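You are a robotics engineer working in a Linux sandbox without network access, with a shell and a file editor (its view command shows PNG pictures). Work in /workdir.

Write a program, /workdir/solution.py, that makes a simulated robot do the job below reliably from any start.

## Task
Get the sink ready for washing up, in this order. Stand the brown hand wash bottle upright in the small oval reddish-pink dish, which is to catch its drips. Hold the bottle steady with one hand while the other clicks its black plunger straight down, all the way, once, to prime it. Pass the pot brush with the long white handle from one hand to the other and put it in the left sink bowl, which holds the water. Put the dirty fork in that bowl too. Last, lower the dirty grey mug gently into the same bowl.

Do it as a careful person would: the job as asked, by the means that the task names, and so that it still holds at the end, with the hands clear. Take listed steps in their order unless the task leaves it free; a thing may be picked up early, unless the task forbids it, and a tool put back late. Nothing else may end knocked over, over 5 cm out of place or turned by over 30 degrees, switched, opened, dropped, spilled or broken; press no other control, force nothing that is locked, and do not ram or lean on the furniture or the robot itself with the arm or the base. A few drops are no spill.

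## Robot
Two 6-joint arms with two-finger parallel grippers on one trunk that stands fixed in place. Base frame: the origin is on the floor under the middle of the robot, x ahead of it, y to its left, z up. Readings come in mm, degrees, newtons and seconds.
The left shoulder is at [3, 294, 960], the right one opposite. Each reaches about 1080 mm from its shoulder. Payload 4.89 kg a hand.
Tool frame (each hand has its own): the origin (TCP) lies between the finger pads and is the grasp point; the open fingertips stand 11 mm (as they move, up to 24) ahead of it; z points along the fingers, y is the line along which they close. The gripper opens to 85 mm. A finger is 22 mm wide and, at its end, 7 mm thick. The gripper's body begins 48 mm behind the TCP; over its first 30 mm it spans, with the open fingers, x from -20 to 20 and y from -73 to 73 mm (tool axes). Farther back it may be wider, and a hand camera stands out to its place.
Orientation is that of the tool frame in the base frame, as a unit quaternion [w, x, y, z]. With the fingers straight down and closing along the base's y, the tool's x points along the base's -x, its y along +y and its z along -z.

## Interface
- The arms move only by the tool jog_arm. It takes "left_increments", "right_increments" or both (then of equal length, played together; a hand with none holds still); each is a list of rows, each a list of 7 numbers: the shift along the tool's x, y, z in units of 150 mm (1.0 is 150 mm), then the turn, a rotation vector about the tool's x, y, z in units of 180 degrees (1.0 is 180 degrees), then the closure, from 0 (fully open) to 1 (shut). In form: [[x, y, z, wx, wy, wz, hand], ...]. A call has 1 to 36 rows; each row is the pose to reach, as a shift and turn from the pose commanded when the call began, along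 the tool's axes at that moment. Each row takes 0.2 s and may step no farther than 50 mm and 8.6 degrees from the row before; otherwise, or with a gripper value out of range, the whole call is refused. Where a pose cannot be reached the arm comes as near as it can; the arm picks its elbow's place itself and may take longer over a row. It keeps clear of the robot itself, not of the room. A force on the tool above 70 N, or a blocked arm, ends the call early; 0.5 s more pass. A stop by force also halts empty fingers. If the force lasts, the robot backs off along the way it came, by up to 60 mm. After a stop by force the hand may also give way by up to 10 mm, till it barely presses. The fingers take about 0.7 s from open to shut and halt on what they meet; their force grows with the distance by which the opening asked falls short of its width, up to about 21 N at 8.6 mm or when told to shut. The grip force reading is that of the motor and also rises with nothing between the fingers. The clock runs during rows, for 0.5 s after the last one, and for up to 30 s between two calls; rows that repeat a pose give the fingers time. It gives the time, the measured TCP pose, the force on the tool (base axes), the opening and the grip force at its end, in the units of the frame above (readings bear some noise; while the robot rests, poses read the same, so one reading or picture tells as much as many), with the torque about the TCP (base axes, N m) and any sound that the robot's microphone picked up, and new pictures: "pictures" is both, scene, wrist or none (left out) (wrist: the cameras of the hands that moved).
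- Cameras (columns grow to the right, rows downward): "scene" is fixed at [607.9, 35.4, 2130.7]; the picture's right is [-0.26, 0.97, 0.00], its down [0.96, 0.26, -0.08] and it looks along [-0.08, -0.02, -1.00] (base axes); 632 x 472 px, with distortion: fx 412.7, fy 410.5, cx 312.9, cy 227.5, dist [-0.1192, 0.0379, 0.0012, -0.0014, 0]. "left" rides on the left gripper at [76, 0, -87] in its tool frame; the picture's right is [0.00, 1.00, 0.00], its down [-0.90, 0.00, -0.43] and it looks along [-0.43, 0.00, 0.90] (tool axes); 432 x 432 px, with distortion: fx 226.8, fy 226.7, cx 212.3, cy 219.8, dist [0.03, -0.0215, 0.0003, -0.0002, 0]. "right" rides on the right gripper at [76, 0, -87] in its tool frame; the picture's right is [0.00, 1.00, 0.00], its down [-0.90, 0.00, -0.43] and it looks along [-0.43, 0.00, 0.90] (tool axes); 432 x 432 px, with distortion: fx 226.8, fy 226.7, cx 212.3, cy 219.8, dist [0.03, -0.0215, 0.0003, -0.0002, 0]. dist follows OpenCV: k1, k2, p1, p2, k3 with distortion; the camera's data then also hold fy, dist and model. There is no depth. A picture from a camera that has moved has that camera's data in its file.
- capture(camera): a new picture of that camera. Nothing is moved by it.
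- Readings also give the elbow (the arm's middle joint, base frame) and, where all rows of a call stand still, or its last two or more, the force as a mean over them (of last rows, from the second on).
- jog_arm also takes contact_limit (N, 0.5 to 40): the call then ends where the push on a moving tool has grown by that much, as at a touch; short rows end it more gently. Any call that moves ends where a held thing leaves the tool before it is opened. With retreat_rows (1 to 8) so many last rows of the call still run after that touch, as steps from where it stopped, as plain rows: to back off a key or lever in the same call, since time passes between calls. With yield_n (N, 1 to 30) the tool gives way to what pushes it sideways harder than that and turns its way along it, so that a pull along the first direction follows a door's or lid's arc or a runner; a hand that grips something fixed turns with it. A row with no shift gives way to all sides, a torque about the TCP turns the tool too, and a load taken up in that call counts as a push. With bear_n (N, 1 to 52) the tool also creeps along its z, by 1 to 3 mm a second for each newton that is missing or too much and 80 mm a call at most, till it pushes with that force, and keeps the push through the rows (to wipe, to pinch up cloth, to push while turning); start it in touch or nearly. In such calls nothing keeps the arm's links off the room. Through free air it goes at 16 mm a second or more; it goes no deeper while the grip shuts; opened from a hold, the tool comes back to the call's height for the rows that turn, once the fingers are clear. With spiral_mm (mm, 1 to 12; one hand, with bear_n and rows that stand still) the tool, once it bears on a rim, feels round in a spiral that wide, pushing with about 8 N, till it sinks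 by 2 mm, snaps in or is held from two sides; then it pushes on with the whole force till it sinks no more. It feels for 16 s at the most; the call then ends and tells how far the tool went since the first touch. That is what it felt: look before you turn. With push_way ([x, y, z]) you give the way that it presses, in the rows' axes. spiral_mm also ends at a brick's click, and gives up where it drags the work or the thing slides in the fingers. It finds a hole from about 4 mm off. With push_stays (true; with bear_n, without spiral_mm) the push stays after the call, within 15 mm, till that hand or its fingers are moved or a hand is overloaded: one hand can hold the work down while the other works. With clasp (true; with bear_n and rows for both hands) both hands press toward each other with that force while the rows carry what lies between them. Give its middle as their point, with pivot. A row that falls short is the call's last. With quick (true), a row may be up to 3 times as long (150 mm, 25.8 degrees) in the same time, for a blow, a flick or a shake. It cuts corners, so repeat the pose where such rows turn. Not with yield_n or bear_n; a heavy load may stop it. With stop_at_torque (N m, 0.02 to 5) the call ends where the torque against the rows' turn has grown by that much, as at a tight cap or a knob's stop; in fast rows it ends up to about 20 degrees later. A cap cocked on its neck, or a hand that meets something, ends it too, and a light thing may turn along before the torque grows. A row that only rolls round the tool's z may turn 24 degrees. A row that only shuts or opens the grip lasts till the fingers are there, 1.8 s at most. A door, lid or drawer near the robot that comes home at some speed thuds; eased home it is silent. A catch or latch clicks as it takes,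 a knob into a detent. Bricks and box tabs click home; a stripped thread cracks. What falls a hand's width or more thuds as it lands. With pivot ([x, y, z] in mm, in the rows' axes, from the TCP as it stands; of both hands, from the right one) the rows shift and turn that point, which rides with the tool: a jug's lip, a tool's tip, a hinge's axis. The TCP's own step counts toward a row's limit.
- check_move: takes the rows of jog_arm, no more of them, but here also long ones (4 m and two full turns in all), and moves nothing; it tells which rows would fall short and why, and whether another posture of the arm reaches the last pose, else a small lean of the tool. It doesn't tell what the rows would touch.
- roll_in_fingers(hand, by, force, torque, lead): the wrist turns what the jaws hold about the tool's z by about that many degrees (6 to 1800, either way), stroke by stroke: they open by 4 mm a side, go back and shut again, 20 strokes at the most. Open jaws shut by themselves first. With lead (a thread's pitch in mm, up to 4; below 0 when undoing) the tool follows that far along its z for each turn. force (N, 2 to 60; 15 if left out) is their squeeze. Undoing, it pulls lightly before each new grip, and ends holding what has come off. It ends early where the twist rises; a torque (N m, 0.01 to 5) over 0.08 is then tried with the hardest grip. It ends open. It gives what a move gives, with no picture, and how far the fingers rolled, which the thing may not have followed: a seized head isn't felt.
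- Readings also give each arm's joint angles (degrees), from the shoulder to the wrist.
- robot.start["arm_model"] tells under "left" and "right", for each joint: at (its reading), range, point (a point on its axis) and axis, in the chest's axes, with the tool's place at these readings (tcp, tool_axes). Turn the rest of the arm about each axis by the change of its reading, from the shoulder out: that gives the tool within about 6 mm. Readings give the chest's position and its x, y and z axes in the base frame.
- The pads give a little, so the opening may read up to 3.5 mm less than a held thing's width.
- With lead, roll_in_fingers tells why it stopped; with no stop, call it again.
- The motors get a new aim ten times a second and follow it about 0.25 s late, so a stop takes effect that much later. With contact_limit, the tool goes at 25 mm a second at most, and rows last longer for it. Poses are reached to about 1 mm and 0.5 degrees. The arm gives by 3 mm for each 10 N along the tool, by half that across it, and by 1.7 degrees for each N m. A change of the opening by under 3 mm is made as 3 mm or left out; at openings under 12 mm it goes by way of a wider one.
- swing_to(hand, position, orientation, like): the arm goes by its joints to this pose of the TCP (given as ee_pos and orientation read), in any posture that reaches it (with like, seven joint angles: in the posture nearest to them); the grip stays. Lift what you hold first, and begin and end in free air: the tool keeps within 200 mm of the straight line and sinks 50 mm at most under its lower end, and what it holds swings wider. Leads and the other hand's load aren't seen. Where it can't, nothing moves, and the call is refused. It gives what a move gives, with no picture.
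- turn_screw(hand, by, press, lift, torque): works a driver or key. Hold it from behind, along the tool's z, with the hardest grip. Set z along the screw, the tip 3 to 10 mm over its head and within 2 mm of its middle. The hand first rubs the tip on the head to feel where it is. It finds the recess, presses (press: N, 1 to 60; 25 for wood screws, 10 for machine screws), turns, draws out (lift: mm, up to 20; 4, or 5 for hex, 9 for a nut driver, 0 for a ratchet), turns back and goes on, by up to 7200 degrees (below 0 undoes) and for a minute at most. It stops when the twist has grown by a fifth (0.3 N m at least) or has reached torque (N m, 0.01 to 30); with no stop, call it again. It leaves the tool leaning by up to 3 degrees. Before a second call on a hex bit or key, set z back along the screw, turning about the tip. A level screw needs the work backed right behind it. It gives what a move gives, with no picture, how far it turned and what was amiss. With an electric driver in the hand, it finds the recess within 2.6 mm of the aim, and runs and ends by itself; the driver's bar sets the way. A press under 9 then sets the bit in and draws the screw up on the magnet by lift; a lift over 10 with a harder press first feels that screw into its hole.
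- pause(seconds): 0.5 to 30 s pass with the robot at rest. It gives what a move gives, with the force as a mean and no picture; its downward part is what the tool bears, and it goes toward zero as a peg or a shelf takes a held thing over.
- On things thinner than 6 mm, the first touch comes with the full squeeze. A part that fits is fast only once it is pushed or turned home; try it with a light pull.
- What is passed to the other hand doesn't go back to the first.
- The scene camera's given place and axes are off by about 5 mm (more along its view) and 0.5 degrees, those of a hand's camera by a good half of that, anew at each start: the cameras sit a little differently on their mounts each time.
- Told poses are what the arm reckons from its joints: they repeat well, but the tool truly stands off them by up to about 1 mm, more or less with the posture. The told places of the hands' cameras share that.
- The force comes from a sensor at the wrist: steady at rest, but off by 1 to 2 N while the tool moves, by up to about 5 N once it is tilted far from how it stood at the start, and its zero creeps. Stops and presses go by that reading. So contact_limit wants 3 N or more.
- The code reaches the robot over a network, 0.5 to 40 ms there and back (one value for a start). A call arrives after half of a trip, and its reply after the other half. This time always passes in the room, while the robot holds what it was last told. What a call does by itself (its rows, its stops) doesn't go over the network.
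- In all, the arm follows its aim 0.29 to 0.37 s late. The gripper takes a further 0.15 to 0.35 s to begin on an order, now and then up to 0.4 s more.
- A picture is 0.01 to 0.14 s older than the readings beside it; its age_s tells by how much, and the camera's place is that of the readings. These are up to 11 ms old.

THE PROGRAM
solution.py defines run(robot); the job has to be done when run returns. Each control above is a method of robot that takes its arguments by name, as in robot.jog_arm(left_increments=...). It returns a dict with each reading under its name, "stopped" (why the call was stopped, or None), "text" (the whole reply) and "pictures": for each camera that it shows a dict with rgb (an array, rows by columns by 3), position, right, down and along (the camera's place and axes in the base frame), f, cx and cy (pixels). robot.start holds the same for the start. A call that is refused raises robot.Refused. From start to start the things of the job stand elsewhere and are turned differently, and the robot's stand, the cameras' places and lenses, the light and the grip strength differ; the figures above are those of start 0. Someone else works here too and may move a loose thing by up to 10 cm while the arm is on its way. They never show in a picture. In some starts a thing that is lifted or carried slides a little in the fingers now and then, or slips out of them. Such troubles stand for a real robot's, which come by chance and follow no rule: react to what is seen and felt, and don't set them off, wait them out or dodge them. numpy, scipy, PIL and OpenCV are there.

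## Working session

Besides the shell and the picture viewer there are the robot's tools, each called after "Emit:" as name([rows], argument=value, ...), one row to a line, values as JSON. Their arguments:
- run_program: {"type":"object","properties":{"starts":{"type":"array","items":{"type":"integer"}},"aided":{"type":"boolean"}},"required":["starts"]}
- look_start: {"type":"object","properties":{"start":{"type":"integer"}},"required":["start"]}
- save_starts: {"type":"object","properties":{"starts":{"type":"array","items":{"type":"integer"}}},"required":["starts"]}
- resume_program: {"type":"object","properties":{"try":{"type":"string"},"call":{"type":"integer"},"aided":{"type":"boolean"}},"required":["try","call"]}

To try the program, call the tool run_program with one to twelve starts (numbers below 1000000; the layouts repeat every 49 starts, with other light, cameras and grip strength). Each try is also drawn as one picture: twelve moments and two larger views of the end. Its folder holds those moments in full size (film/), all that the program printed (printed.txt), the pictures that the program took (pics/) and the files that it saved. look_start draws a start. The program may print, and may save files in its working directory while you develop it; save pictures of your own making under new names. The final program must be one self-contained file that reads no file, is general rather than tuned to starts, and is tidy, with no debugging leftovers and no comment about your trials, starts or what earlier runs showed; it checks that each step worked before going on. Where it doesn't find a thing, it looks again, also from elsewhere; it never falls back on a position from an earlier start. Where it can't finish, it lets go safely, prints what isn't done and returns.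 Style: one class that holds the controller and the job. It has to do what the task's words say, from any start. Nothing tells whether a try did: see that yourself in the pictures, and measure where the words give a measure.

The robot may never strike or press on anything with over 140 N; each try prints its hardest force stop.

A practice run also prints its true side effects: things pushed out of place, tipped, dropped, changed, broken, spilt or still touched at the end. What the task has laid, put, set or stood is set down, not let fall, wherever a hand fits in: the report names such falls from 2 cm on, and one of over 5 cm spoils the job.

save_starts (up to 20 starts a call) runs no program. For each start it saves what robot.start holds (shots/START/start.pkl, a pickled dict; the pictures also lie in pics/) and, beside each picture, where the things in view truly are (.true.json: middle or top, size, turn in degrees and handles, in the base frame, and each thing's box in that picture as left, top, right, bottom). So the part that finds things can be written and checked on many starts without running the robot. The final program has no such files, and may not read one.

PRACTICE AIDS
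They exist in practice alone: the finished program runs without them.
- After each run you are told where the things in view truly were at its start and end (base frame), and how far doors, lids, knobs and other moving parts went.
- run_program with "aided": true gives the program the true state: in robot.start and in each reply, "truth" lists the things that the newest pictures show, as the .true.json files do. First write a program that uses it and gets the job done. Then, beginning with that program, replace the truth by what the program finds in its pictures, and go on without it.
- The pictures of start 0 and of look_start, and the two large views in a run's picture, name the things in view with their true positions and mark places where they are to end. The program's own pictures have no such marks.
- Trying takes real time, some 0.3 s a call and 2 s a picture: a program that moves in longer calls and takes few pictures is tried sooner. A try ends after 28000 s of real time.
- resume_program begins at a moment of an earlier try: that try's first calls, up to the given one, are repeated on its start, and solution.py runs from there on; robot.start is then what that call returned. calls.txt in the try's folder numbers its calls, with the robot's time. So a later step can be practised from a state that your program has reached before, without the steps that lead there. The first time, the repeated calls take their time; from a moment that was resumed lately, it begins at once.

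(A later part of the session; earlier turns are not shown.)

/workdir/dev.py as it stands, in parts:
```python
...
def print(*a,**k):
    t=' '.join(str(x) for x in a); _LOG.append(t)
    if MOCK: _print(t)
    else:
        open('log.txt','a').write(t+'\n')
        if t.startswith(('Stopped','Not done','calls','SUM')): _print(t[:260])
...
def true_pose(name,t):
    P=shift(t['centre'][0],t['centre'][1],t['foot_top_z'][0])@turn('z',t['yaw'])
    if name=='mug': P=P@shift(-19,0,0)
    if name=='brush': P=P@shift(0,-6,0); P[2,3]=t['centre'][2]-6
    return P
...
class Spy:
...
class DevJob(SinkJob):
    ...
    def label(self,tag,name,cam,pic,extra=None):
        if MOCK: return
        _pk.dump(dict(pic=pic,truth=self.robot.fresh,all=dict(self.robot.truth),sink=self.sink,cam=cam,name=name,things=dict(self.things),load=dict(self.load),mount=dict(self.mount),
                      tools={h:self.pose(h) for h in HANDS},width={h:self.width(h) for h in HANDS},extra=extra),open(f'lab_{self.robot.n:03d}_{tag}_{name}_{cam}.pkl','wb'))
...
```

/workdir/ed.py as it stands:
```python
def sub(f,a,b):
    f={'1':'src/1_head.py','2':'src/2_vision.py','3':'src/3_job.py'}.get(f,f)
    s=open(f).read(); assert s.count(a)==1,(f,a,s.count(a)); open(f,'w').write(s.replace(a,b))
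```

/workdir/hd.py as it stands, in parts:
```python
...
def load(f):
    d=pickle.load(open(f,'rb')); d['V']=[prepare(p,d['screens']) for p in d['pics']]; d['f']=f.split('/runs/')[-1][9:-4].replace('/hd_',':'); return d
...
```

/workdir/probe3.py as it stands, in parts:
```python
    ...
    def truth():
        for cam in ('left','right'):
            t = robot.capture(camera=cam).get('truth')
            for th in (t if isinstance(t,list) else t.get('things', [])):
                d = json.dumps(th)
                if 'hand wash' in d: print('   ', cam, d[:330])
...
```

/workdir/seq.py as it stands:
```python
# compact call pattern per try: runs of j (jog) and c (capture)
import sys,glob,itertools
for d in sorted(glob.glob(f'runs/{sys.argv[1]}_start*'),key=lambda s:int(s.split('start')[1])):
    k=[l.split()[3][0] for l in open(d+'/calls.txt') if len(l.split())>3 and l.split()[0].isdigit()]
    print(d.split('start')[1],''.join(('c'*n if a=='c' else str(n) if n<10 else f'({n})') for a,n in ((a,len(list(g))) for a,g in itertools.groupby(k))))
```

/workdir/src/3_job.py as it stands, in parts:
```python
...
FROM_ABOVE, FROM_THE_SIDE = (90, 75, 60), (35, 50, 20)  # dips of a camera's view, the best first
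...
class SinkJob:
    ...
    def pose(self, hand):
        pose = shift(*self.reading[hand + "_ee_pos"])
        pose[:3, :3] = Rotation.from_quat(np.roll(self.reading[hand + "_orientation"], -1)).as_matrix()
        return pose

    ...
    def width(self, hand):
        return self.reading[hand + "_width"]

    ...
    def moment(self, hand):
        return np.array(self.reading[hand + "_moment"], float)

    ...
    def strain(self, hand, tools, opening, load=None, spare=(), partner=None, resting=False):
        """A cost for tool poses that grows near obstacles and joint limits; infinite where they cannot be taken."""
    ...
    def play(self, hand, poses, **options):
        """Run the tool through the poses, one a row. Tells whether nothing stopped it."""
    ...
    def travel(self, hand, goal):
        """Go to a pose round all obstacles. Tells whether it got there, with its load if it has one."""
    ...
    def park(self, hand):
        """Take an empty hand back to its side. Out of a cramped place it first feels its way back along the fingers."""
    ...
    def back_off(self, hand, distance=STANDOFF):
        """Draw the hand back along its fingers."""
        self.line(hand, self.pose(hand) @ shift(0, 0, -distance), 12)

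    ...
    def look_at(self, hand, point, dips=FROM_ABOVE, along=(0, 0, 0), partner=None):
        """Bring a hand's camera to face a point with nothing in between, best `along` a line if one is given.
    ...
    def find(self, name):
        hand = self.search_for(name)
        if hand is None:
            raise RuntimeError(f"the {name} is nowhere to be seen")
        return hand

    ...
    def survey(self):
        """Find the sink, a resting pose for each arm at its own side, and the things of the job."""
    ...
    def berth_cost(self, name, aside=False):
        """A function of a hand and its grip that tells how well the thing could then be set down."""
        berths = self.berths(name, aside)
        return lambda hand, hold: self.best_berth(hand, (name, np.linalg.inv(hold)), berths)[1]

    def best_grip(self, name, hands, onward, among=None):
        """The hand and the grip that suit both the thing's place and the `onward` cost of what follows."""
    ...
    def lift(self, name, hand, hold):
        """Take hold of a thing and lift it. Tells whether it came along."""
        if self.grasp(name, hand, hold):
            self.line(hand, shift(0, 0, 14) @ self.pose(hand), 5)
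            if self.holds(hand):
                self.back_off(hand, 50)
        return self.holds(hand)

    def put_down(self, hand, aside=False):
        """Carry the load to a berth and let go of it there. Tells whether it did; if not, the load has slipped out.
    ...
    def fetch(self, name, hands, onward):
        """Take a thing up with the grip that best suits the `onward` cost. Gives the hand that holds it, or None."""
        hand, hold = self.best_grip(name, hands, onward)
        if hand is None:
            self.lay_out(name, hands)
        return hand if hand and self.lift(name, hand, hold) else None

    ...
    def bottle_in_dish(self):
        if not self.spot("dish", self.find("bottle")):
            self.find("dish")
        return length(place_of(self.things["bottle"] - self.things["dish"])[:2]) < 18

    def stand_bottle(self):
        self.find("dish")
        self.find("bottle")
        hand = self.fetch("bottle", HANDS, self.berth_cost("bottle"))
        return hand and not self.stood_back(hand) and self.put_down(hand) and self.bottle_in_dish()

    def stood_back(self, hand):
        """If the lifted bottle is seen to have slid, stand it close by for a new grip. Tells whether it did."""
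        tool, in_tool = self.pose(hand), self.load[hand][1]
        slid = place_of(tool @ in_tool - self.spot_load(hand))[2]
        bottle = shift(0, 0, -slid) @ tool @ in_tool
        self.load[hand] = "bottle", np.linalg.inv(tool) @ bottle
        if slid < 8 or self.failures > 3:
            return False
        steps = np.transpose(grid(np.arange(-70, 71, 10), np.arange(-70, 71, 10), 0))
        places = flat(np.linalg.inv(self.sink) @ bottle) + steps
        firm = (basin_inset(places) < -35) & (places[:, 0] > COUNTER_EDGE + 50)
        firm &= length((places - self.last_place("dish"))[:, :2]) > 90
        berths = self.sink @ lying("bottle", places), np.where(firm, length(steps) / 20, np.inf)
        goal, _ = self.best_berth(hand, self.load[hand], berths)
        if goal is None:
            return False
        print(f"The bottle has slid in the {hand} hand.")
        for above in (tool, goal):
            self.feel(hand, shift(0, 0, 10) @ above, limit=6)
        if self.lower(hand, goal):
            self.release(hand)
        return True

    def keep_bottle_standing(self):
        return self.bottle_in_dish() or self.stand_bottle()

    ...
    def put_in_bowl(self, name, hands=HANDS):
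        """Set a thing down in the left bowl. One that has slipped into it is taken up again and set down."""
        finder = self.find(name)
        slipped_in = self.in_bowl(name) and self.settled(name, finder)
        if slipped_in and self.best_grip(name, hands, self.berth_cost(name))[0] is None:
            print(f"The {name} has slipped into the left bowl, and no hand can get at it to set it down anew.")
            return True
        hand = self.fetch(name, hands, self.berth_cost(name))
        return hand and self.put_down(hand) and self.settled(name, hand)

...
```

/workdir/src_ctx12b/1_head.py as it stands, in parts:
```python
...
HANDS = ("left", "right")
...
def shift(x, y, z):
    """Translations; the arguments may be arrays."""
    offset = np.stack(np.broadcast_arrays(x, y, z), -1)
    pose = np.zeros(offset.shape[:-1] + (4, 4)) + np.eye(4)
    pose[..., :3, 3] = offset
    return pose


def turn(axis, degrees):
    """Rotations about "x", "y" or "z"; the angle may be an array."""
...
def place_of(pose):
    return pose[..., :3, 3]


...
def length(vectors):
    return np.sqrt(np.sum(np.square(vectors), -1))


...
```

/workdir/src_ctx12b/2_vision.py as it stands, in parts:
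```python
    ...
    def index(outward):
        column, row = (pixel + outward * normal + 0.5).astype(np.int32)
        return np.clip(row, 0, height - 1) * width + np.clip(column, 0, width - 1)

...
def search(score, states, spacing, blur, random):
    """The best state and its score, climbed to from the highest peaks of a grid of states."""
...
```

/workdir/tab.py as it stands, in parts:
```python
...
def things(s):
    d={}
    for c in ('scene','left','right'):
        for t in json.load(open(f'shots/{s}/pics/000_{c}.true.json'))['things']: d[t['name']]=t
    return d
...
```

```bash
cd /workdir && python3 - <<'E'
from ed import sub
s=open('src/3_job.py').read()
a=s.index('    def stood_back'); b=s.index('    def keep_bottle_standing')
s=s[:a]+s[b:]
s=s.replace("return hand and not self.stood_back(hand) and self.put_down(hand)","return hand and self.put_down(hand)")
open('src/3_job.py','w').write(s)
E
diff -r src src_ctx12b; cp -r src src_ctx13a
cat > scen10.py <<'E'


# ======================= SCENARIO: drop the bottle, take it up again by the truth =======================
def true_bottle(T):
    b=T['hand wash bottle']; a=-np.array(T['black hand wash pump']['axis'],float); a/=length(a)
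    if a[2]>0.95: return true_pose('bottle',b)
    x=np.cross([0,0,1],a); x/=length(x); P=shift(*(np.array(b['centre'])-93.5*a)); P[:3,:3]=np.c_[x,np.cross(a,x),a]; return P
class FallJob(DevJob):
    def drop(self,bowl):
        self.find('bottle'); hand=self.fetch('bottle',HANDS,self.berth_cost('bottle'))
        if not hand: return False
        for _ in range(40):
            x,y,z=(self.dice.uniform(-120,120),self.dice.uniform(-60,140),self.dice.uniform(1130,1180)) if bowl else (self.dice.uniform(-240,-190),self.dice.uniform(200,520),self.dice.uniform(1135,1170))
            K=np.linalg.inv(self.sink)@self.pose(hand)
            goal=self.sink@shift(x,y,z)@turn('z',self.dice.uniform(-90,90))@shift(*-place_of(K))@K
            if not bowl and length(place_of(goal-self.things['dish'])[:2])<90: continue
            if np.isfinite(self.strain(hand,goal[None],25.,self.load[hand])[0]) and self.travel(hand,goal): break
            if not self.load[hand]: return True
        step=self.dice.uniform(-6,6,3)*(1,1,0); self.opening[hand]=60.
        T=self.pose(hand)
        if not bowl:
            step=np.array([0,self.dice.choice([-1,1])*16,0.]); 
        self.play(hand,shift(*np.outer(np.arange(1,6),step).T)@T); self.load[hand]=None
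        self.things['bottle']=shift(0,0,-250)@T
        self.back_off(hand,70); self.robot.pause(seconds=2); self.park(hand); return True
    def look(self,hand,dips=FROM_ABOVE,move=True):
        self.robot.capture(camera='scene'); P=true_bottle(self.robot.truth); self.things['bottle']=P
        if move: self.look_at(hand,place_of(P@shift(0,0,110))+self.dice.uniform(-90,90,3)*(1,1,0),dips)
        self.robot.capture(camera=hand); self.label('fall','bottle',hand,self.robot.pic)
        return true_bottle(self.robot.truth)
    def spot(self,name,hand,around=None):
        if name=='bottle' and self.cheat:
            self.robot.capture(camera=hand); self.label('fall','bottle',hand,self.robot.pic); self.things['bottle']=true_bottle(self.robot.truth); return True
        return super().spot(name,hand,around)
    cheat=False
    def tilt(self,hand,tag):
        self.robot.capture(camera=hand); P=true_bottle(self.robot.truth)
        if self.load[hand]:
            B=self.pose(hand)@self.load[hand][1]; print('SUM',tag,'axis err %.1f'%np.degrees(np.arccos(np.clip(P[:3,2]@B[:3,2],-1,1))),'collar err',place_of((P-B)@shift(0,0,171)),'w',self.width(hand),'g',self.reading[hand+'_grip_force'],'M',round(float(length(self.moment(hand))),2))
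    def guide_bottle(self,hand,goal):
        if self.cheat: self.tilt(hand,'  over dish')
        return super().guide_bottle(hand,goal)
    def run(self):
        self.dice=np.random.default_rng(int(self.robot.start['pictures']['left']['rgb'].sum()))
        self.survey()
        for i in range(4):
            if not self.drop(i%2==0): print('SUM no drop'); continue
            hand='left'
            for dips in (FROM_ABOVE,FROM_THE_SIDE): P=self.look(hand,dips)
            print('SUM fell',place_of(np.linalg.inv(self.sink)@P@shift(0,0,93.5)).round(),'axis',P[:3,2]*100,'call',self.robot.n)
            if P[2,3]<700: return
            self.park(hand); self.cheat=True
            for self.failures in range(3):
                self.robot.capture(camera='scene'); self.things['bottle']=true_bottle(self.robot.truth)
                hand,hold=self.best_grip('bottle',HANDS,self.berth_cost('bottle'))
                if hand is None: print('SUM   no grip'); continue
                if not self.lift('bottle',hand,hold): print('SUM   lift failed'); continue
                self.tilt(hand,'  lifted')
                if self.put_down(hand): break
            else: return
            self.cheat=False; self.failures=0
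            print('SUM   in dish',self.bottle_in_dish(),self.robot.truth['hand wash bottle']['tilt'])
def run(robot):
    j=FallJob(Spy(robot))
    try: j.run()
    except RuntimeError as e: print('SUM Stopped',e)
E
./build.sh dev && cat scen10.py >> solution.py
```

```text
diff -r src/3_job.py src_ctx12b/3_job.py
19c19
<         return carrying_grips()
---
>         return collar_grips(COLLAR - 1, (0, 4, 8))
38,44d37
< 
< 
< def carrying_grips():
<     """Grips on the collar, best with a finger under the nozzle, which then catches the bottle if it slides."""
<     holds, awkward = collar_grips(COLLAR - 1, (0, 4, 8))
<     across, facing_nozzle, _ = holds[:, :3, 2].T
<     return holds, awkward + np.interp(np.abs(across) + 0.1 * np.sign(facing_nozzle), (0.45, 0.65), (4, 0))
1672 solution.py
```

Emit:
run_program(starts=[2,3,4,5,6,7], aided=true)

```text
start 2: the program ran to its end; ended at 94 s after 42 calls; force stops 0; side effects: amber soap tipped; picture: runs/073_start2/film.png
truly, at the start (base frame, mm): hand wash bottle middle [831.0, 50.0, 1007.0], turned 129.0 degrees; trinket dish middle [293.0, 152.0, 919.0], turned 88.0 degrees; black hand wash pump middle [833.0, 51.0, 1122.0], slid to -0.0 (shut 0.0, open 12.0); pot brush middle [589.0, -622.0, 770.0], turned 12.0 degrees; left sink bowl top [588.0, -145.0, 751.0], turned -90.0 degrees; dirty fork middle [286.0, -364.0, 921.0], turned -76.0 degrees; dirty mug middle [329.0, 512.0, 957.0], turned 80.0 degrees
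truly, at the end (base frame, mm): hand wash bottle middle [632.0, -98.0, 784.0], turned 150.0 degrees; trinket dish middle [293.0, 152.0, 919.0], turned 88.0 degrees; pot brush middle [589.0, -622.0, 770.0], turned 12.0 degrees; left sink bowl top [588.0, -145.0, 751.0], turned -90.0 degrees; dirty fork middle [286.0, -364.0, 921.0], turned -76.0 degrees; dirty mug middle [329.0, 512.0, 957.0], turned 80.0 degrees; pull-down spray head middle [630.0, -503.0, 1108.0], slid to -0.0 (shut 0.0, open 60.0); tap spout middle [746.0, -398.0, 1314.0], turned to 0.0 degrees (shut 0.0, open -75.0)
truly, parts that move: black hand wash pump slides from 0 (shut) to 12 (open) mm: -0 at the start, -0 to -0 on the way, -0 at the end; pull-down spray head slides from 0 (shut) to 60 (open) mm: -0 at the start, -0 to -0 on the way, -0 at the end; tap spout turns from 0 (shut) to -75 (open) degrees: 0 at the start, 0 to 0 on the way, 0 at the end; utensil drawer slides from 0 (shut) to 400 (open) mm: 0 at the start, 0 to 0 on the way, 0 at the end; grey hand soap pump slides from 0 (shut) to 12 (open) mm: -0 at the start, -0 to -0 on the way, -0 at the end; tap lever turns from 0 (shut) to 40 (open) degrees: 0 at the start, 0 to 0 on the way, 0 at the end; tap heat collar turns from 0 (shut) to 60 (open) degrees: 0 at the start, 0 to 0 on the way, 0 at the end
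SUM fell [ 43.  48. 784.] axis [ 99.1 -13.    1. ] call 38
SUM   no grip
SUM   no grip
SUM   no grip

start 3: the program ran to its end; ended at 463 s after 194 calls; force stops 0; side effects: amber soap was dropped, not set down; picture: runs/073_start3/film.png
truly, at the start (base frame, mm): hand wash bottle middle [893.0, 37.0, 1007.0], turned -49.0 degrees; trinket dish middle [401.0, 319.0, 919.0], turned 18.0 degrees; black hand wash pump middle [891.0, 35.0, 1122.0], slid to -0.0 (shut 0.0, open 12.0); pot brush middle [639.0, -622.0, 770.0], turned 12.0 degrees; left sink bowl top [638.0, -145.0, 751.0], turned -90.0 degrees; dirty fork middle [350.0, -400.0, 921.0], turned -90.0 degrees; dirty mug middle [431.0, 572.0, 957.0], turned 92.0 degrees
truly, at the end (base frame, mm): hand wash bottle middle [412.0, 339.0, 1007.0], turned 96.0 degrees; trinket dish middle [411.0, 332.0, 919.0], turned 4.0 degrees; black hand wash pump middle [415.0, 339.0, 1122.0], slid to -0.0 (shut 0.0, open 12.0); pot brush middle [639.0, -622.0, 770.0], turned 12.0 degrees; left sink bowl top [638.0, -145.0, 751.0], turned -90.0 degrees; dirty fork middle [350.0, -400.0, 921.0], turned -90.0 degrees; dirty mug middle [431.0, 572.0, 957.0], turned 92.0 degrees; dish rack middle [705.0, 276.0, 1012.0], turned -90.0 degrees; dish rack drip tray middle [705.0, 276.0, 918.0], turned -90.0 degrees; big plastic cup middle [376.0, -978.0, 1052.0], turned -45.0 degrees; pull-down spray head middle [680.0, -503.0, 1108.0], slid to -0.0 (shut 0.0, open 60.0); big plastic cup middle [376.0, -978.0, 1032.0], turned -113.0 degrees; big plastic cup middle [376.0, -978.0, 1012.0], turned -90.0 degrees
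truly, parts that move: black hand wash pump slides from 0 (shut) to 12 (open) mm: -0 at the start, -0 to -0 on the way, -0 at the end; pull-down spray head slides from 0 (shut) to 60 (open) mm: -0 at the start, -0 to -0 on the way, -0 at the end; utensil drawer slides from 0 (shut) to 400 (open) mm: 0 at the start, 0 to 0 on the way, 0 at the end; grey hand soap pump slides from 0 (shut) to 12 (open) mm: -0 at the start, -0 to -0 on the way, -0 at the end; tap spout turns from 0 (shut) to -75 (open) degrees: 0 at the start, 0 to 0 on the way, 0 at the end; tap lever turns from 0 (shut) to 40 (open) degrees: 0 at the start, 0 to 0 on the way, 0 at the end; tap heat collar turns from 0 (shut) to 60 (open) degrees: 0 at the start, 0 to 0 on the way, 0 at the end
SUM fell [-55. -18. 779.] axis [-97.6 -18.9  11. ] call 39
SUM   lifted axis err 22.3 collar err [-0.5  0.5 -2.4] w 26.0 g 30.7 M 0.32
SUM   over dish axis err 28.9 collar err [-0.8  4.6  0.1] w 26.0 g 31.5 M 1.03
SUM   in dish True 0
SUM #81 spot bottle left NO match 2.9 0.3s K[-237.3  491.8 -153.6] err [-11.5 -24.7   0. ] 1 tilt 0
SUM no drop
SUM fell [ 57.  10. 773.] axis [ 41.1 -91.2  -1. ] call 104
SUM   lifted axis err 21.7 collar err [-0.4 -0.1 -2.4] w 26.4 g 30.8 M 0.18
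SUM   over dish axis err 28.3 collar err [-0.2  3.2  0.5] w 26.4 g 30.8 M 0.76
SUM   in dish True 0
SUM fell [-313.  314.  934.] axis [-78.7  61.7  -1. ] call 161
SUM   lifted axis err 11.7 collar err [ 0.4  0.5 -1.2] w 26.4 g 31.5 M 0.21
SUM   over dish axis err 0.3 collar err [11.1 19.3 -3.9] w 26.4 g 30.8 M 0.55
SUM   in dish True 0

start 4: the program ran to its end; ended at 205 s after 94 calls; force stops 0; side effects: tap spout was changed; picture: runs/073_start4/film.png
truly, at the start (base frame, mm): hand wash bottle middle [865.0, 98.0, 1007.0], turned -71.0 degrees; trinket dish middle [375.0, 423.0, 919.0], turned -124.0 degrees; black hand wash pump middle [863.0, 97.0, 1122.0], slid to -0.0 (shut 0.0, open 12.0); pot brush middle [639.0, -572.0, 770.0], turned 12.0 degrees; left sink bowl top [638.0, -95.0, 751.0], turned -90.0 degrees; dirty fork middle [354.0, -380.0, 921.0], turned -87.0 degrees; dirty mug middle [362.0, 588.0, 957.0], turned 172.0 degrees
truly, at the end (base frame, mm): hand wash bottle middle [375.0, 417.0, 1007.0], turned -127.0 degrees; trinket dish middle [375.0, 423.0, 919.0], turned -124.0 degrees; black hand wash pump middle [373.0, 419.0, 1122.0], slid to -0.0 (shut 0.0, open 12.0); pot brush middle [639.0, -572.0, 770.0], turned 12.0 degrees; left sink bowl top [638.0, -95.0, 751.0], turned -90.0 degrees; dirty fork middle [354.0, -380.0, 921.0], turned -87.0 degrees; dirty mug middle [362.0, 588.0, 957.0], turned 172.0 degrees; dish rack middle [705.0, 326.0, 1012.0], turned -90.0 degrees; big plastic cup middle [376.0, -928.0, 1052.0], turned -45.0 degrees; big plastic cup middle [376.0, -928.0, 1032.0], turned -113.0 degrees; dish rack drip tray middle [705.0, 326.0, 918.0], turned -90.0 degrees; big plastic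 cup middle [376.0, -928.0, 1012.0], turned -90.0 degrees; cleaning vinegar jug middle [522.0, -941.0, 1067.0], turned -89.0 degrees; cutlery holder middle [714.0, 205.0, 995.0], turned -90.0 degrees
truly, parts that move: black hand wash pump slides from 0 (shut) to 12 (open) mm: -0 at the start, -0 to -0 on the way, -0 at the end; pull-down spray head slides from 0 (shut) to 60 (open) mm: -0 at the start, -0 to -0 on the way, -0 at the end; utensil drawer slides from 0 (shut) to 400 (open) mm: 0 at the start, 0 to 0 on the way, 0 at the end; grey hand soap pump slides from 0 (shut) to 12 (open) mm: -0 at the start, -0 to -0 on the way, -0 at the end; tap spout turns from 0 (shut) to -75 (open) degrees: 0 at the start, 0 to 11.5 on the way, 11.5 at the end; tap lever turns from 0 (shut) to 40 (open) degrees: 0 at the start, 0 to 0 on the way, 0 at the end; tap heat collar turns from 0 (shut) to 60 (open) degrees: 0 at the start, 0 to 0 on the way, 0 at the end
SUM fell [-40. -70. 785.] axis [-36.1  93.3   1. ] call 39
SUM   lifted axis err 12.1 collar err [ 1.8  1.3 -1.9] w 26.4 g 43.3 M 0.35
SUM   over dish axis err 0.5 collar err [ 14.9 -22.5   0.1] w 26.4 g 44.2 M 0.69
SUM   in dish True 0
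SUM #79 spot bottle left ok match 5.4 0.3s K[-248.   546.7  174.2] moved 37.4 62 err [-36.4  -6.4  -4. ] -59 tilt 0
SUM no drop
SUM #82 spot bottle left ok match 11.3 0.4s K[-265.4  510.5 -124.7] moved 40.4 61 err [3.  1.3 0. ] 2 tilt 0
SUM #86 spot bottle left ok match 5.1 0.3s K[-247.4  545.1  170.6] moved 36.5 65 err [-35.5  -5.   -4. ] -63 tilt 0
SUM no drop
SUM #89 spot bottle left ok match 12.4 0.4s K[-265.1  511.1 -125.1] moved 38.6 64 err [2.4 1.2 0. ] 2 tilt 0
SUM #93 spot bottle left ok match 5.5 0.3s K[-248.1  543.   -12.9] moved 35.9 112 err [-33.3  -4.3  -4. ] 114 tilt 0
SUM no drop

start 5: the program ran to its end; ended at 254 s after 110 calls; force stops 0; side effects: amber soap tipped; amber soap was dropped, not set down; picture: runs/073_start5/film.png
truly, at the start (base frame, mm): hand wash bottle middle [831.0, 141.0, 1007.0], turned 86.0 degrees; trinket dish middle [346.0, 378.0, 919.0], turned -31.0 degrees; black hand wash pump middle [834.0, 141.0, 1122.0], slid to -0.0 (shut 0.0, open 12.0); pot brush middle [589.0, -522.0, 770.0], turned 12.0 degrees; left sink bowl top [588.0, -45.0, 751.0], turned -90.0 degrees; dirty fork middle [317.0, -509.0, 921.0], turned 94.0 degrees; dirty mug middle [363.0, 523.0, 957.0], turned 88.0 degrees; tap spout middle [746.0, -298.0, 1314.0], turned to 0.0 degrees (shut 0.0, open -75.0); pull-down spray head middle [630.0, -403.0, 1108.0], slid to -0.0 (shut 0.0, open 60.0)
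truly, at the end (base frame, mm): hand wash bottle middle [661.0, -93.0, 785.0], turned -141.0 degrees; trinket dish middle [346.0, 378.0, 919.0], turned -31.0 degrees; pot brush middle [589.0, -522.0, 770.0], turned 12.0 degrees; left sink bowl top [588.0, -45.0, 751.0], turned -90.0 degrees; dirty fork middle [317.0, -509.0, 921.0], turned 94.0 degrees; dirty mug middle [363.0, 523.0, 957.0], turned 88.0 degrees; pull-down spray head middle [630.0, -403.0, 1108.0], slid to -0.0 (shut 0.0, open 60.0); vinegar jug cap middle [476.0, -869.0, 1219.0], turned -89.0 degrees
truly, parts that move: black hand wash pump slides from 0 (shut) to 12 (open) mm: -0 at the start, -0 to -0 on the way, -0 at the end; tap spout turns from 0 (shut) to -75 (open) degrees: 0 at the start, 0 to 0 on the way, 0 at the end; pull-down spray head slides from 0 (shut) to 60 (open) mm: -0 at the start, -0 to -0 on the way, -0 at the end; utensil drawer slides from 0 (shut) to 400 (open) mm: 0 at the start, 0 to 0 on the way, 0 at the end; grey hand soap pump slides from 0 (shut) to 12 (open) mm: -0 at the start, -0 to -0 on the way, -0 at the end; tap heat collar turns from 0 (shut) to 60 (open) degrees: 0 at the start, 0 to 0 on the way, 0 at the end; tap lever turns from 0 (shut) to 40 (open) degrees: 0 at the start, 0 to 0 on the way, 0 at the end
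SUM #13 spot fork right NO match -0.6 3.3s K[-247.7 -165.3  -86.5] err [298.4 -43.5   0. ] 180 tilt 0
SUM #16 spot fork left NO match -1.2 3.0s K[-248.6 -188.4  -86.6] err [275.4 -41.1   0. ] 180 tilt 0
SUM #19 spot fork right NO match 1.5 3.3s K[-351.    67.1  -93.9] err [    537.2      43.8 -100910. ] 172 tilt 0
SUM #22 spot fork left NO match -0.7 3.5s K[ -26.8 -237.7 -179.8] err [ 211.2 -259.  -160. ] 86 tilt 0
SUM fell [-64. -65. 785.] axis [-78.7  61.7   1. ] call 50
SUM   lifted axis err 8.8 collar err [ 0.  -0.2 -0.7] w 26.4 g 42.6 M 0.1
SUM   over dish axis err 0.5 collar err [ 4.9 18.9 -1.6] w 26.4 g 43.0 M 0.26
SUM   in dish True 0
SUM fell [ 74. -51. 785.] axis [ 63.3 -77.4   1. ] call 106
SUM   no grip
SUM   no grip
SUM   no grip

start 6: the program ran to its end; ended at 289 s after 154 calls; force stops 0; side effects: none; picture: runs/073_start6/film.png
truly, at the start (base frame, mm): hand wash bottle middle [819.0, 98.0, 1007.0], turned -61.0 degrees; trinket dish middle [303.0, 279.0, 919.0], turned 80.0 degrees; black hand wash pump middle [817.0, 97.0, 1122.0], slid to -0.0 (shut 0.0, open 12.0); pot brush middle [589.0, -572.0, 770.0], turned 12.0 degrees; left sink bowl top [588.0, -95.0, 751.0], turned -90.0 degrees; dirty fork middle [277.0, -141.0, 921.0], turned 93.0 degrees; dirty mug middle [326.0, 567.0, 957.0], turned -135.0 degrees
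truly, at the end (base frame, mm): hand wash bottle middle [300.0, 274.0, 1007.0], turned 26.0 degrees; trinket dish middle [298.0, 278.0, 919.0], turned 75.0 degrees; black hand wash pump middle [301.0, 272.0, 1122.0], slid to -0.0 (shut 0.0, open 12.0); pot brush middle [589.0, -572.0, 770.0], turned 12.0 degrees; left sink bowl top [588.0, -95.0, 751.0], turned -90.0 degrees; dirty fork middle [277.0, -141.0, 921.0], turned 93.0 degrees; dirty mug middle [326.0, 567.0, 957.0], turned -135.0 degrees; pull-down spray head middle [630.0, -453.0, 1108.0], slid to -0.0 (shut 0.0, open 60.0); tap spout middle [746.0, -348.0, 1314.0], turned to 0.0 degrees (shut 0.0, open -75.0); cutlery holder middle [664.0, 206.0, 995.0], turned -90.0 degrees
truly, parts that move: black hand wash pump slides from 0 (shut) to 12 (open) mm: -0 at the start, -0 to -0 on the way, -0 at the end; pull-down spray head slides from 0 (shut) to 60 (open) mm: -0 at the start, -0 to -0 on the way, -0 at the end; tap spout turns from 0 (shut) to -75 (open) degrees: 0 at the start, 0 to 0 on the way, 0 at the end; utensil drawer slides from 0 (shut) to 400 (open) mm: 0 at the start, 0 to 0 on the way, 0 at the end; grey hand soap pump slides from 0 (shut) to 12 (open) mm: -0 at the start, -0 to -0 on the way, -0 at the end; tap lever turns from 0 (shut) to 40 (open) degrees: 0 at the start, 0 to 0 on the way, 0 at the end; tap heat collar turns from 0 (shut) to 60 (open) degrees: 0 at the start, 0 to 0 on the way, 0 at the end
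SUM fell [-113.  127.  832.] axis [-64.9  13.   74.9] call 38
SUM   lift failed
SUM   lifted axis err 3.6 collar err [-0.8 -0.7 -0.5] w 26.4 g 28.7 M 0.22
SUM   over dish axis err 0.5 collar err [-6.8  2.5 -0.3] w 26.4 g 28.8 M 0.26
SUM   in dish True 0
SUM #88 spot bottle left NO match 3.5 0.3s K[-269.8  398.8  -55.6] err [23.7 -5.1  0. ] -125 tilt 0
SUM no drop
SUM #97 spot bottle left NO match 3.7 0.3s K[-267.1  400.    71.6] err [25.9 -7.2  0. ] 3 tilt 0
SUM no drop
SUM fell [-211.  500.  930.] axis [-23.1  97.3  -1. ] call 120
SUM   lifted axis err 22.0 collar err [-0.8  0.4 -3. ] w 26.4 g 29.1 M 0.13
SUM   over dish axis err 22.9 collar err [-1.5  1.8  0.8] w 26.4 g 28.9 M 0.27
SUM   in dish True 0

start 7: the program ran to its end; ended at 415 s after 193 calls; force stops 0; side effects: amber soap was dropped, not set down; picture: runs/073_start7/film.png
truly, at the start (base frame, mm): hand wash bottle middle [952.0, 136.0, 1007.0], turned -134.0 degrees; trinket dish middle [425.0, 258.0, 919.0], turned -114.0 degrees; black hand wash pump middle [950.0, 138.0, 1122.0], slid to -0.0 (shut 0.0, open 12.0); pot brush middle [689.0, -522.0, 770.0], turned 12.0 degrees; left sink bowl top [688.0, -45.0, 751.0], turned -90.0 degrees; dirty fork middle [401.0, -167.0, 921.0], turned -84.0 degrees; dirty mug middle [558.0, 676.0, 957.0], turned 63.0 degrees
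truly, at the end (base frame, mm): hand wash bottle middle [422.0, 253.0, 1007.0], turned -158.0 degrees; trinket dish middle [425.0, 258.0, 919.0], turned -114.0 degrees; black hand wash pump middle [421.0, 255.0, 1122.0], slid to -0.0 (shut 0.0, open 12.0); pot brush middle [689.0, -522.0, 770.0], turned 12.0 degrees; left sink bowl top [688.0, -45.0, 751.0], turned -90.0 degrees; dirty fork middle [401.0, -167.0, 921.0], turned -84.0 degrees; dirty mug middle [558.0, 676.0, 957.0], turned 63.0 degrees; big plastic cup middle [426.0, -878.0, 1052.0], turned -45.0 degrees; big plastic cup middle [426.0, -878.0, 1032.0], turned -113.0 degrees; big plastic cup middle [426.0, -878.0, 1012.0], turned -90.0 degrees; dish rack middle [755.0, 376.0, 1012.0], turned -90.0 degrees; cleaning vinegar jug middle [572.0, -891.0, 1067.0], turned -89.0 degrees; dish rack drip tray middle [755.0, 376.0, 918.0], turned -90.0 degrees; cutlery holder middle [764.0, 255.0, 995.0], turned -90.0 degrees
truly, parts that move: black hand wash pump slides from 0 (shut) to 12 (open) mm: -0 at the start, -0 to -0 on the way, -0 at the end; utensil drawer slides from 0 (shut) to 400 (open) mm: 0 at the start, 0 to 0 on the way, 0 at the end; grey hand soap pump slides from 0 (shut) to 12 (open) mm: -0 at the start, -0 to -0 on the way, -0 at the end; pull-down spray head slides from 0 (shut) to 60 (open) mm: -0 at the start, -0 to -0 on the way, -0 at the end; tap heat collar turns from 0 (shut) to 60 (open) degrees: 0 at the start, 0 to 0 on the way, 0 at the end; tap spout turns from 0 (shut) to -75 (open) degrees: 0 at the start, 0 to 0 on the way, 0 at the end
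SUM !!! NOT OK 30 right 73 1 stopped in row 2 (right hand): the arm was blocked (arm near the robot's body); the commanded pose is now the measured one
SUM fell [  -9. -141.  786.] axis [-100.   -1.    2.] call 38
SUM   lifted axis err 7.2 collar err [-0.4 -1.1 -0.1] w 26.4 g 28.1 M 0.23
SUM again   berth bottle right K[-264.  302.  914.] yaw 38 tilt 0 cost 40.3 sep -43 armgap 20 q[ 47.  35. 105. 226.  77.  -1.]
SUM   over dish axis err 0.4 collar err [ 8.3 10.4 -1.8] w 26.4 g 27.5 M 0.49
SUM   in dish True 0
SUM #81 spot bottle left NO match 3.8 0.3s K[-261.3  330.3  104.2] err [ 27.  -12.5   0. ] -6 tilt 0
SUM no drop
SUM fell [-28. -80. 785.] axis [-85.3 -52.2  -0. ] call 104
SUM   lifted axis err 23.3 collar err [-0.5 -0.8 -2.6] w 26.4 g 28.1 M 0.17
SUM   over dish axis err 40.7 collar err [3.9 1.6 1.2] w 26.4 g 28.1 M 0.5
SUM   in dish True 0
SUM fell [-200.  575.  995.] axis [56.9  8.  81.8] call 159
SUM   lifted axis err 6.4 collar err [ 1.1 -0.1 -0.3] w 26.4 g 27.6 M 0.35
SUM again   berth bottle left K[-263.  303.  914.] yaw -38 tilt 0 cost 8.3 sep -43 armgap 45 q[-37. -20. 127.  58.  31.  37.]
SUM   over dish axis err 0.4 collar err [  3.3 -11.7  -2.3] w 26.4 g 27.8 M 0.23
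SUM   in dish True 0
```

```bash
cd /workdir; python3 vt.py 4 400 runs/073_start3/lab_081* runs/073_start4/lab_079* runs/073_start6/lab_088* runs/073_start7/lab_081*; sed -n '/#7[0-9] /,/#83 /p' runs/073_start3/log.txt | cut -c1-220 | tail -22
```

```text
#70 t156.3 L play<follow<line<back_off n9  p[ 422.8  249.7 1140.7] F[-1.1  2.8  3. ] M[-0.55, -0.07, -0.05] w44.3 g0.2  
#71 t162.5 R play<travel<park<search_for n27  p[ 330.4 -640.  1281.1] F[-0.5 -0.3  0.5] M[0.06, -0.07, 0.0] w60.5 g0.0  
#72 t164.6 L play<travel<<genexpr><look_at n7  p[ 381.2  189.2 1196.5] F[0.3 3.1 2.1] M[-0.55, 0.15, -0.03] w44.3 g0.0  
#73 spot bottle left ok match 16.6 0.3s K[-238.9  465.6 -154.4] moved 4.6 11 err [ 1.2 -1.6  0. ] 0 tilt 0
#74 spot dish left ok match 12.2 0.2s K[-239.9  468.1   20.9] moved 5.9 172 err [-0.3  4.8  0. ] 3 tilt 0
SUM   in dish True 0
#75 spot bottle left ok match 16.8 0.3s K[-238.5  468.  -150.1] moved 2.5 4 err [-0.2 -3.7  0. ] 5 tilt 0
   grip bottle left gaps 74 59 47 ahead 0 z[-12.7 -93.1 -34.2] x[ -4.6 -33.9  94. ] q[-39.   -6.3 114.9  45.1  50.   17.8] 0.4s
#76 t171.9 L play<travel<grasp<lift n26  p[ 411.2  402.3 1115. ] F[-1.4 -3.4  0.1] M[0.28, -0.04, 0.07] w44.3 g0.0  
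#77 spot bottle left ok match 8.8 0.3s K[-238.8  465.9 -150.1] moved 2.2 0 err [ 1.  -1.8  0. ] 5 tilt 0
#78 t175.7 L play<follow<line<feel n14 {'contact_limit': 6} p[ 405.4  357.2 1097.2] F[-1.9 -2.9  0.4] M[0.31, -0.06, 0.15] w44.3 g0.2  
#79 spot bottle left ok match 6.6 0.3s K[-238.1  465.5 -150.1] moved 0.8 0 err [ 0.5 -1.2  0. ] 5 tilt 0
#80 t178.8 L play<follow<line<feel n11 {'contact_limit': 6} p[ 401.3  321.1 1085.4] F[-1.6 -3.   0.5] M[0.32, -0.06, 0.11] w44.3 g0.1  
SUM #81 spot bottle left NO match 2.9 0.3s K[-237.3  491.8 -153.6] err [-11.5 -24.7   0. ] 1 tilt 0
#82 t181.6 L play<follow<line<back_off n9  p[ 411.9  402.1 1115.5] F[-1.6 -3.7  0.1] M[0.27, -0.08, 0.12] w44.3 g0.1  
SUM no drop
#83 t183.4 L play<travel<<genexpr><look_at n6  p[ 435.   510.9 1109. ] F[-2.  -3.4 -0.1] M[0.25, -0.09, 0.15] w44.3 g0.1  
```

View /workdir/v/a.png

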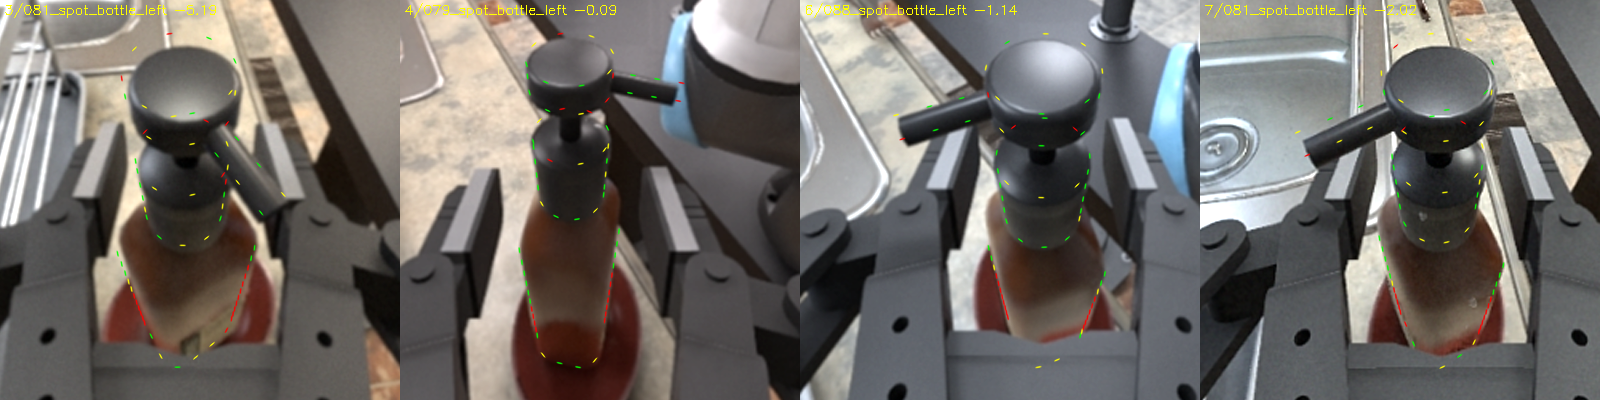

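```bash
cd /workdir && python3 - <<'E'
import glob,re
for f in sorted(glob.glob('runs/052*/log.txt')+glob.glob('runs/045*/log.txt')+glob.glob('runs/042*/log.txt')+glob.glob('runs/05[0-9]*/log.txt')):
    L=open(f).read().split('\n'); on=False; out=[]
    for l in L:
        if 'Done: stand' in l: on=True
        if 'Done: prime' in l: on=False
        if on and 'spot bottle' in l: out.append(re.search(r'(ok|NO) match (\S+)',l).group(2))
        if on and l.startswith('   grip bottle'): out.append('| dip'+re.search(r'z\[.* (\S+)\] x\[.* (\S+)\] q',l).group(1)+' x'+re.search(r'z\[.* (\S+)\] x\[.* (\S+)\] q',l).group(2))
    if out: print(f[5:-8],' '.join(out))
E
python3 seq.py 061 | cut -c1-260; sed -n '28,70p' runs/073_start4/log.txt | cut -c1-200
```

```text
174 ccc2c1c1c2c2c1c4c1c1c5ccc1ccc2ccc4cccc2c1c1c(10)c2c1c1c6cc(11)c2c2c1c1c8cc2c2c1c1c9ccc2cc1
183 ccc2c1c2c1c2c2c2c1c1c5ccc1ccc2ccc4cccc2c1c1c(11)c2c1c1c7cc(11)c2c2c1c1c8cc2c3c1c1c9ccc2cc1
186 ccc2c1c1c2c2c1c4c1c1c5ccc1ccc2ccc4cccc2c1c1c(11)c2c1c1c7cc(11)c2c2c1c1c8cc2c2c1c1c(10)ccc1cc1
187 ccc2c1c1c2c2c1c4c1c1c5ccc1ccc2ccc4cccc2c1c1c(11)c2c1c1c7cc(11)c2c2c1c1c8cc3c2c1c1c(10)ccc1cc1
188 ccc2c1c1c2c2c1c3c1c1c5ccc1ccc2ccc4cccc3c1c1c(10)c2c1c1c7cc(11)c2c2c1c1c9cc2c2c1c1c9ccc1cc1
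189 ccc2c1c1c2c2c1c4c1c1c5ccc1ccc2ccc6cccc2c1c1c(10)c2c1c1c7cc(11)c2c2c1c1c8cc2c2c1c1c(14)ccc1cc1
190 ccc2c1c1c2c2c1c3c3c1c2c1c1c5ccc1ccc2ccc7cc1cc2c1c1c(11)c2c1c1c7cc(11)c2c2c1c1c8cc2c2c1c1c(10)ccc2cc1
191 ccc2c1c1c2c2c1c3c1c1c6c1c2c1c4c2c2c2c2c2c2c2c2c2c2c2c2c2c2c2c2c2c2c2c2c2c1
192 ccc2c1c1c2c2c1c4c1c1c5ccc1ccc2ccc4cccc2c1c1c(11)c2c1c1c7cc(11)c2c2c1c1c8cc2c2c1c1c9ccc2cc1
194 ccc2c1c1c2c2c1c1c3c1c1c6ccc1ccc2ccc4cccc2c1c1c(10)c2c1c1c7cc(11)c2c2c1c1c8cc2c2c1c1c(10)ccc2cc1
195 ccc2c1c1c2c2c1c4c1c1c5ccc1ccc2ccc4cccc2c1c1c(11)c2c1c1c7cc(11)c2c2c1c1c8cc2c2c1c1c9ccc1cc1
196 ccc2c1c1c2c2c1c4c1c1c5ccc1ccc2ccc4cccc2c1c1c(11)c2c1c1c7cc(11)c2c2c1c1c8cc2c2c1c1c8ccc1cc1
   route right margin 30 FAILED 3.2s
   route right margin 20 FAILED 3.3s
#29 t79.4 R play<travel<drop n28  p[ 530.5  -51.5 1146. ] F[ 3.2 -1.5  0.3] M[-0.22, -0.12, 0.18] w26.4 g43.9  
#30 t81.1 R play<drop n5  p[ 548.7  -76.3 1145.4] F[ 3.6 -0.6  2.5] M[-0.24, -0.07, 0.3] w60.0 g0.0  ['heard: thud']
#31 t83.2 R play<follow<line<back_off n7  p[ 594.8 -124.1 1169.1] F[ 3.  -0.8  2. ] M[-0.18, -0.05, 0.23] w60.4 g0.0  
#33 t92.3 R play<travel<park<drop n28  p[ 330.2 -640.  1281.6] F[0.5 0.1 0.2] M[-0.01, 0.09, 0.01] w60.0 g0.0  
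#35 t98.2 L play<travel<<genexpr><look_at n25  p[617.7 -34.6 981.5] F[-0.5  0.5  0. ] M[-0.1, -0.11, 0.03] w85.1 g0.1  
#38 t106.0 L play<travel<<genexpr><look_at n35  p[597.7 -24.9 970.5] F[0.5 1.1 0.3] M[-0.13, 0.02, 0.07] w85.1 g0.0  
SUM fell [-40. -70. 785.] axis [-36.1  93.3   1. ] call 39
#40 t113.7 L play<travel<park n34  p[ 330.7  640.  1281.5] F[ 0.7 -0.6  0. ] M[0.09, 0.08, 0.01] w85.1 g0.1  
   grip bottle left gaps 19 11 29 ahead 4 z[ 26.2   3.7 -96.4] x[-34.4  93.7  -5.7] q[ 38.4  42.9  90.  143.7 101.1 -32.1] 0.4s
#42 t115.8 L play<set_fingers<grasp<lift n2  p[ 330.9  640.  1281.5] F[ 0.6 -0.7  0.1] M[0.1, 0.07, 0.01] w44.5 g0.1  
#43 t122.7 L play<travel<grasp<lift n30  p[543.6 -98.9 871.1] F[-0.5 -1.  -0.2] M[0.13, -0.08, 0.04] w44.5 g0.1  
   off by 3.2 mm 0.5 deg q [ 40.   34.5  90.3 135.4 101.4 -30.9] want [ 39.8  34.6  90.  135.1 101.3 -30.7]
#45 t126.0 L play<follow<line<feel n13 {'contact_limit': 6} p[558.8 -96.8 826.7] F[-1.  -1.4 -0.3] M[0.18, -0.17, 0.04] w44.5 g0.1  
#47 t129.0 L play<follow<line<feel n11 {'contact_limit': 6} p[569. -95. 789.] F[-0.5 -1.1 -0.1] M[0.13, -0.09, 0.06] w44.5 g0.0  
#49 t130.7 L play<set_fingers<pinch<grasp n2  p[569.  -95.  789.1] F[-0.8 -1.3  0.1] M[0.17, -0.13, 0.06] w26.4 g43.4  
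#50 t132.2 L play<follow<line<lift n4  p[569.  -94.8 803. ] F[-0.5 -1.4 -1.9] M[0.25, -0.1, 0.03] w26.4 g43.7  
#51 t134.0 L play<follow<line<back_off n6  p[556.2 -96.6 851.3] F[-0.5 -1.1 -2.6] M[0.35, -0.01, 0.02] w26.4 g43.3  
SUM   lifted axis err 12.1 collar err [ 1.8  1.3 -1.9] w 26.4 g 43.3 M 0.35
   berth bottle left K[-264.  517.  914.] yaw -15 tilt 0 cost 3.7 sep -43 armgap 33 q[-78. -18. 132.  30.  45.   5.]
#53 t140.2 L play<travel<put_down n22  p[ 407.4  188.  1330.3] F[ 3.2  2.2 -0.4] M[-0.21, 0.02, 0.22] w26.4 g44.3  
#54 t145.3 L play<travel<put_down n22  p[ 373.3  425.5 1157. ] F[-3.2 -2.  -4.9] M[-0.3, -0.24, 0.57] w26.4 g44.2  
   off by 3.9 mm 0.5 deg q [-78.1 -21.1 123.4  17.9  44.9   4.4] want [-78.  -21.8 123.1  17.4  44.6   4.6]
SUM   over dish axis err 0.5 collar err [ 14.9 -22.5   0.1] w 26.4 g 44.2 M 0.69
#56 t152.8 R play<travel<<genexpr><look_at n33  p[ 347.8  256.1 1105.4] F[ 3.5 -0.8  0.1] M[0.04, 0.22, 0.42] w60.0 g0.1  
   off by 3.8 mm 0.3 deg q [ 47.7  17.6 104.3 174.2  63.6 -18.9] want [ 47.8  17.6 104.5 174.1  63.6 -19.2]
#58 HELD bottle change 55 mm 18 deg tilt 18 off-side 47 centre err [-0.1 -0.7 -0.8] true tilt 18
#59 spot dish right ok match 16.3 0.2s K[-261.5  516.9   58.5] moved 2.7 5 err [0.6 4.2 0. ] -178 tilt 0
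#60 t156.0 L play<follow<line<guide_bottle n9  p[ 373.6  426.  1121.9] F[-2.6 -1.9 -4.6] M[-0.2, -0.36, 0.46] w26.4 g43.4  
#62 HELD bottle change 6 mm 4 deg tilt 2 off-side 44 centre err [ 1.5  2.1 -0.1] true tilt 1
#63 spot dish right ok match 13.2 0.2s K[-262.4  517.    60.1] moved 0.9 2 err [1.  3.4 0. ] -176 tilt 0
#64 t158.3 L play<follow<line<guide_bottle n5  p[ 373.4  425.1 1105.8] F[-2.8 -1.7 -4.4] M[-0.18, -0.33, 0.48] w26.4 g44.3  
#65 t160.7 L play<follow<line<feel n12 {'contact_limit': 4.0} p[ 373.7  425.7 1086.9] F[-3.1 -1.7 -1.5] M[-0.24, -0.36, 0.47] w26.4 g44.1 stopped in row 9 (left hand): the force on the tool changed by
   lowered True [0.5 0.2 0.9]
#67 HELD bottle change 1 mm 3 deg tilt 0 off-side 47 centre err [ 1.7  2.1 -0.7] true tilt 1
#68 spot dish right ok match 10.8 0.2s K[-261.4  523.4   57.8] moved 6.5 2 err [-4.9  0.6  0. ] -178 tilt 0
   sits True [-1.  -5.1  4.3] tilt 0.4
#69 t162.9 L play<set_fingers<release<put_down n2  p[ 373.7  425.8 1086.9] F[-3.  -1.7 -2.1] M[-0.21, -0.34, 0.5] w44.5 g0.0  
#70 t165.3 L play<follow<line<back_off n9  p[ 330.2  492.3 1116.8] F[-2.8 -1.9 -2.7] M[-0.27, -0.39, 0.46] w44.5 g0.0  
#71 t172.2 R play<travel<park<search_for n30  p[ 328.7 -640.3 1279.3] F[0.7 0.  0. ] M[0.01, 0.11, 0.0] w60.0 g0.1  
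#72 t174.9 L play<travel<<genexpr><look_at n10  p[ 411.7  611.1 1109.4] F[-1.5  1.  -0.9] M[-0.25, -0.12, 0.28] w44.5 g0.0  
#73 spot bottle left ok match 11.9 0.4s K[-264.2  514.9 -124.5] moved 3.9 177 err [-1.2 -0.4  0. ] 2 tilt 0Traceback (most recent call last):
  File "<stdin>", line 8, in <module>
AttributeError: 'NoneType' object has no attribute 'group'
```

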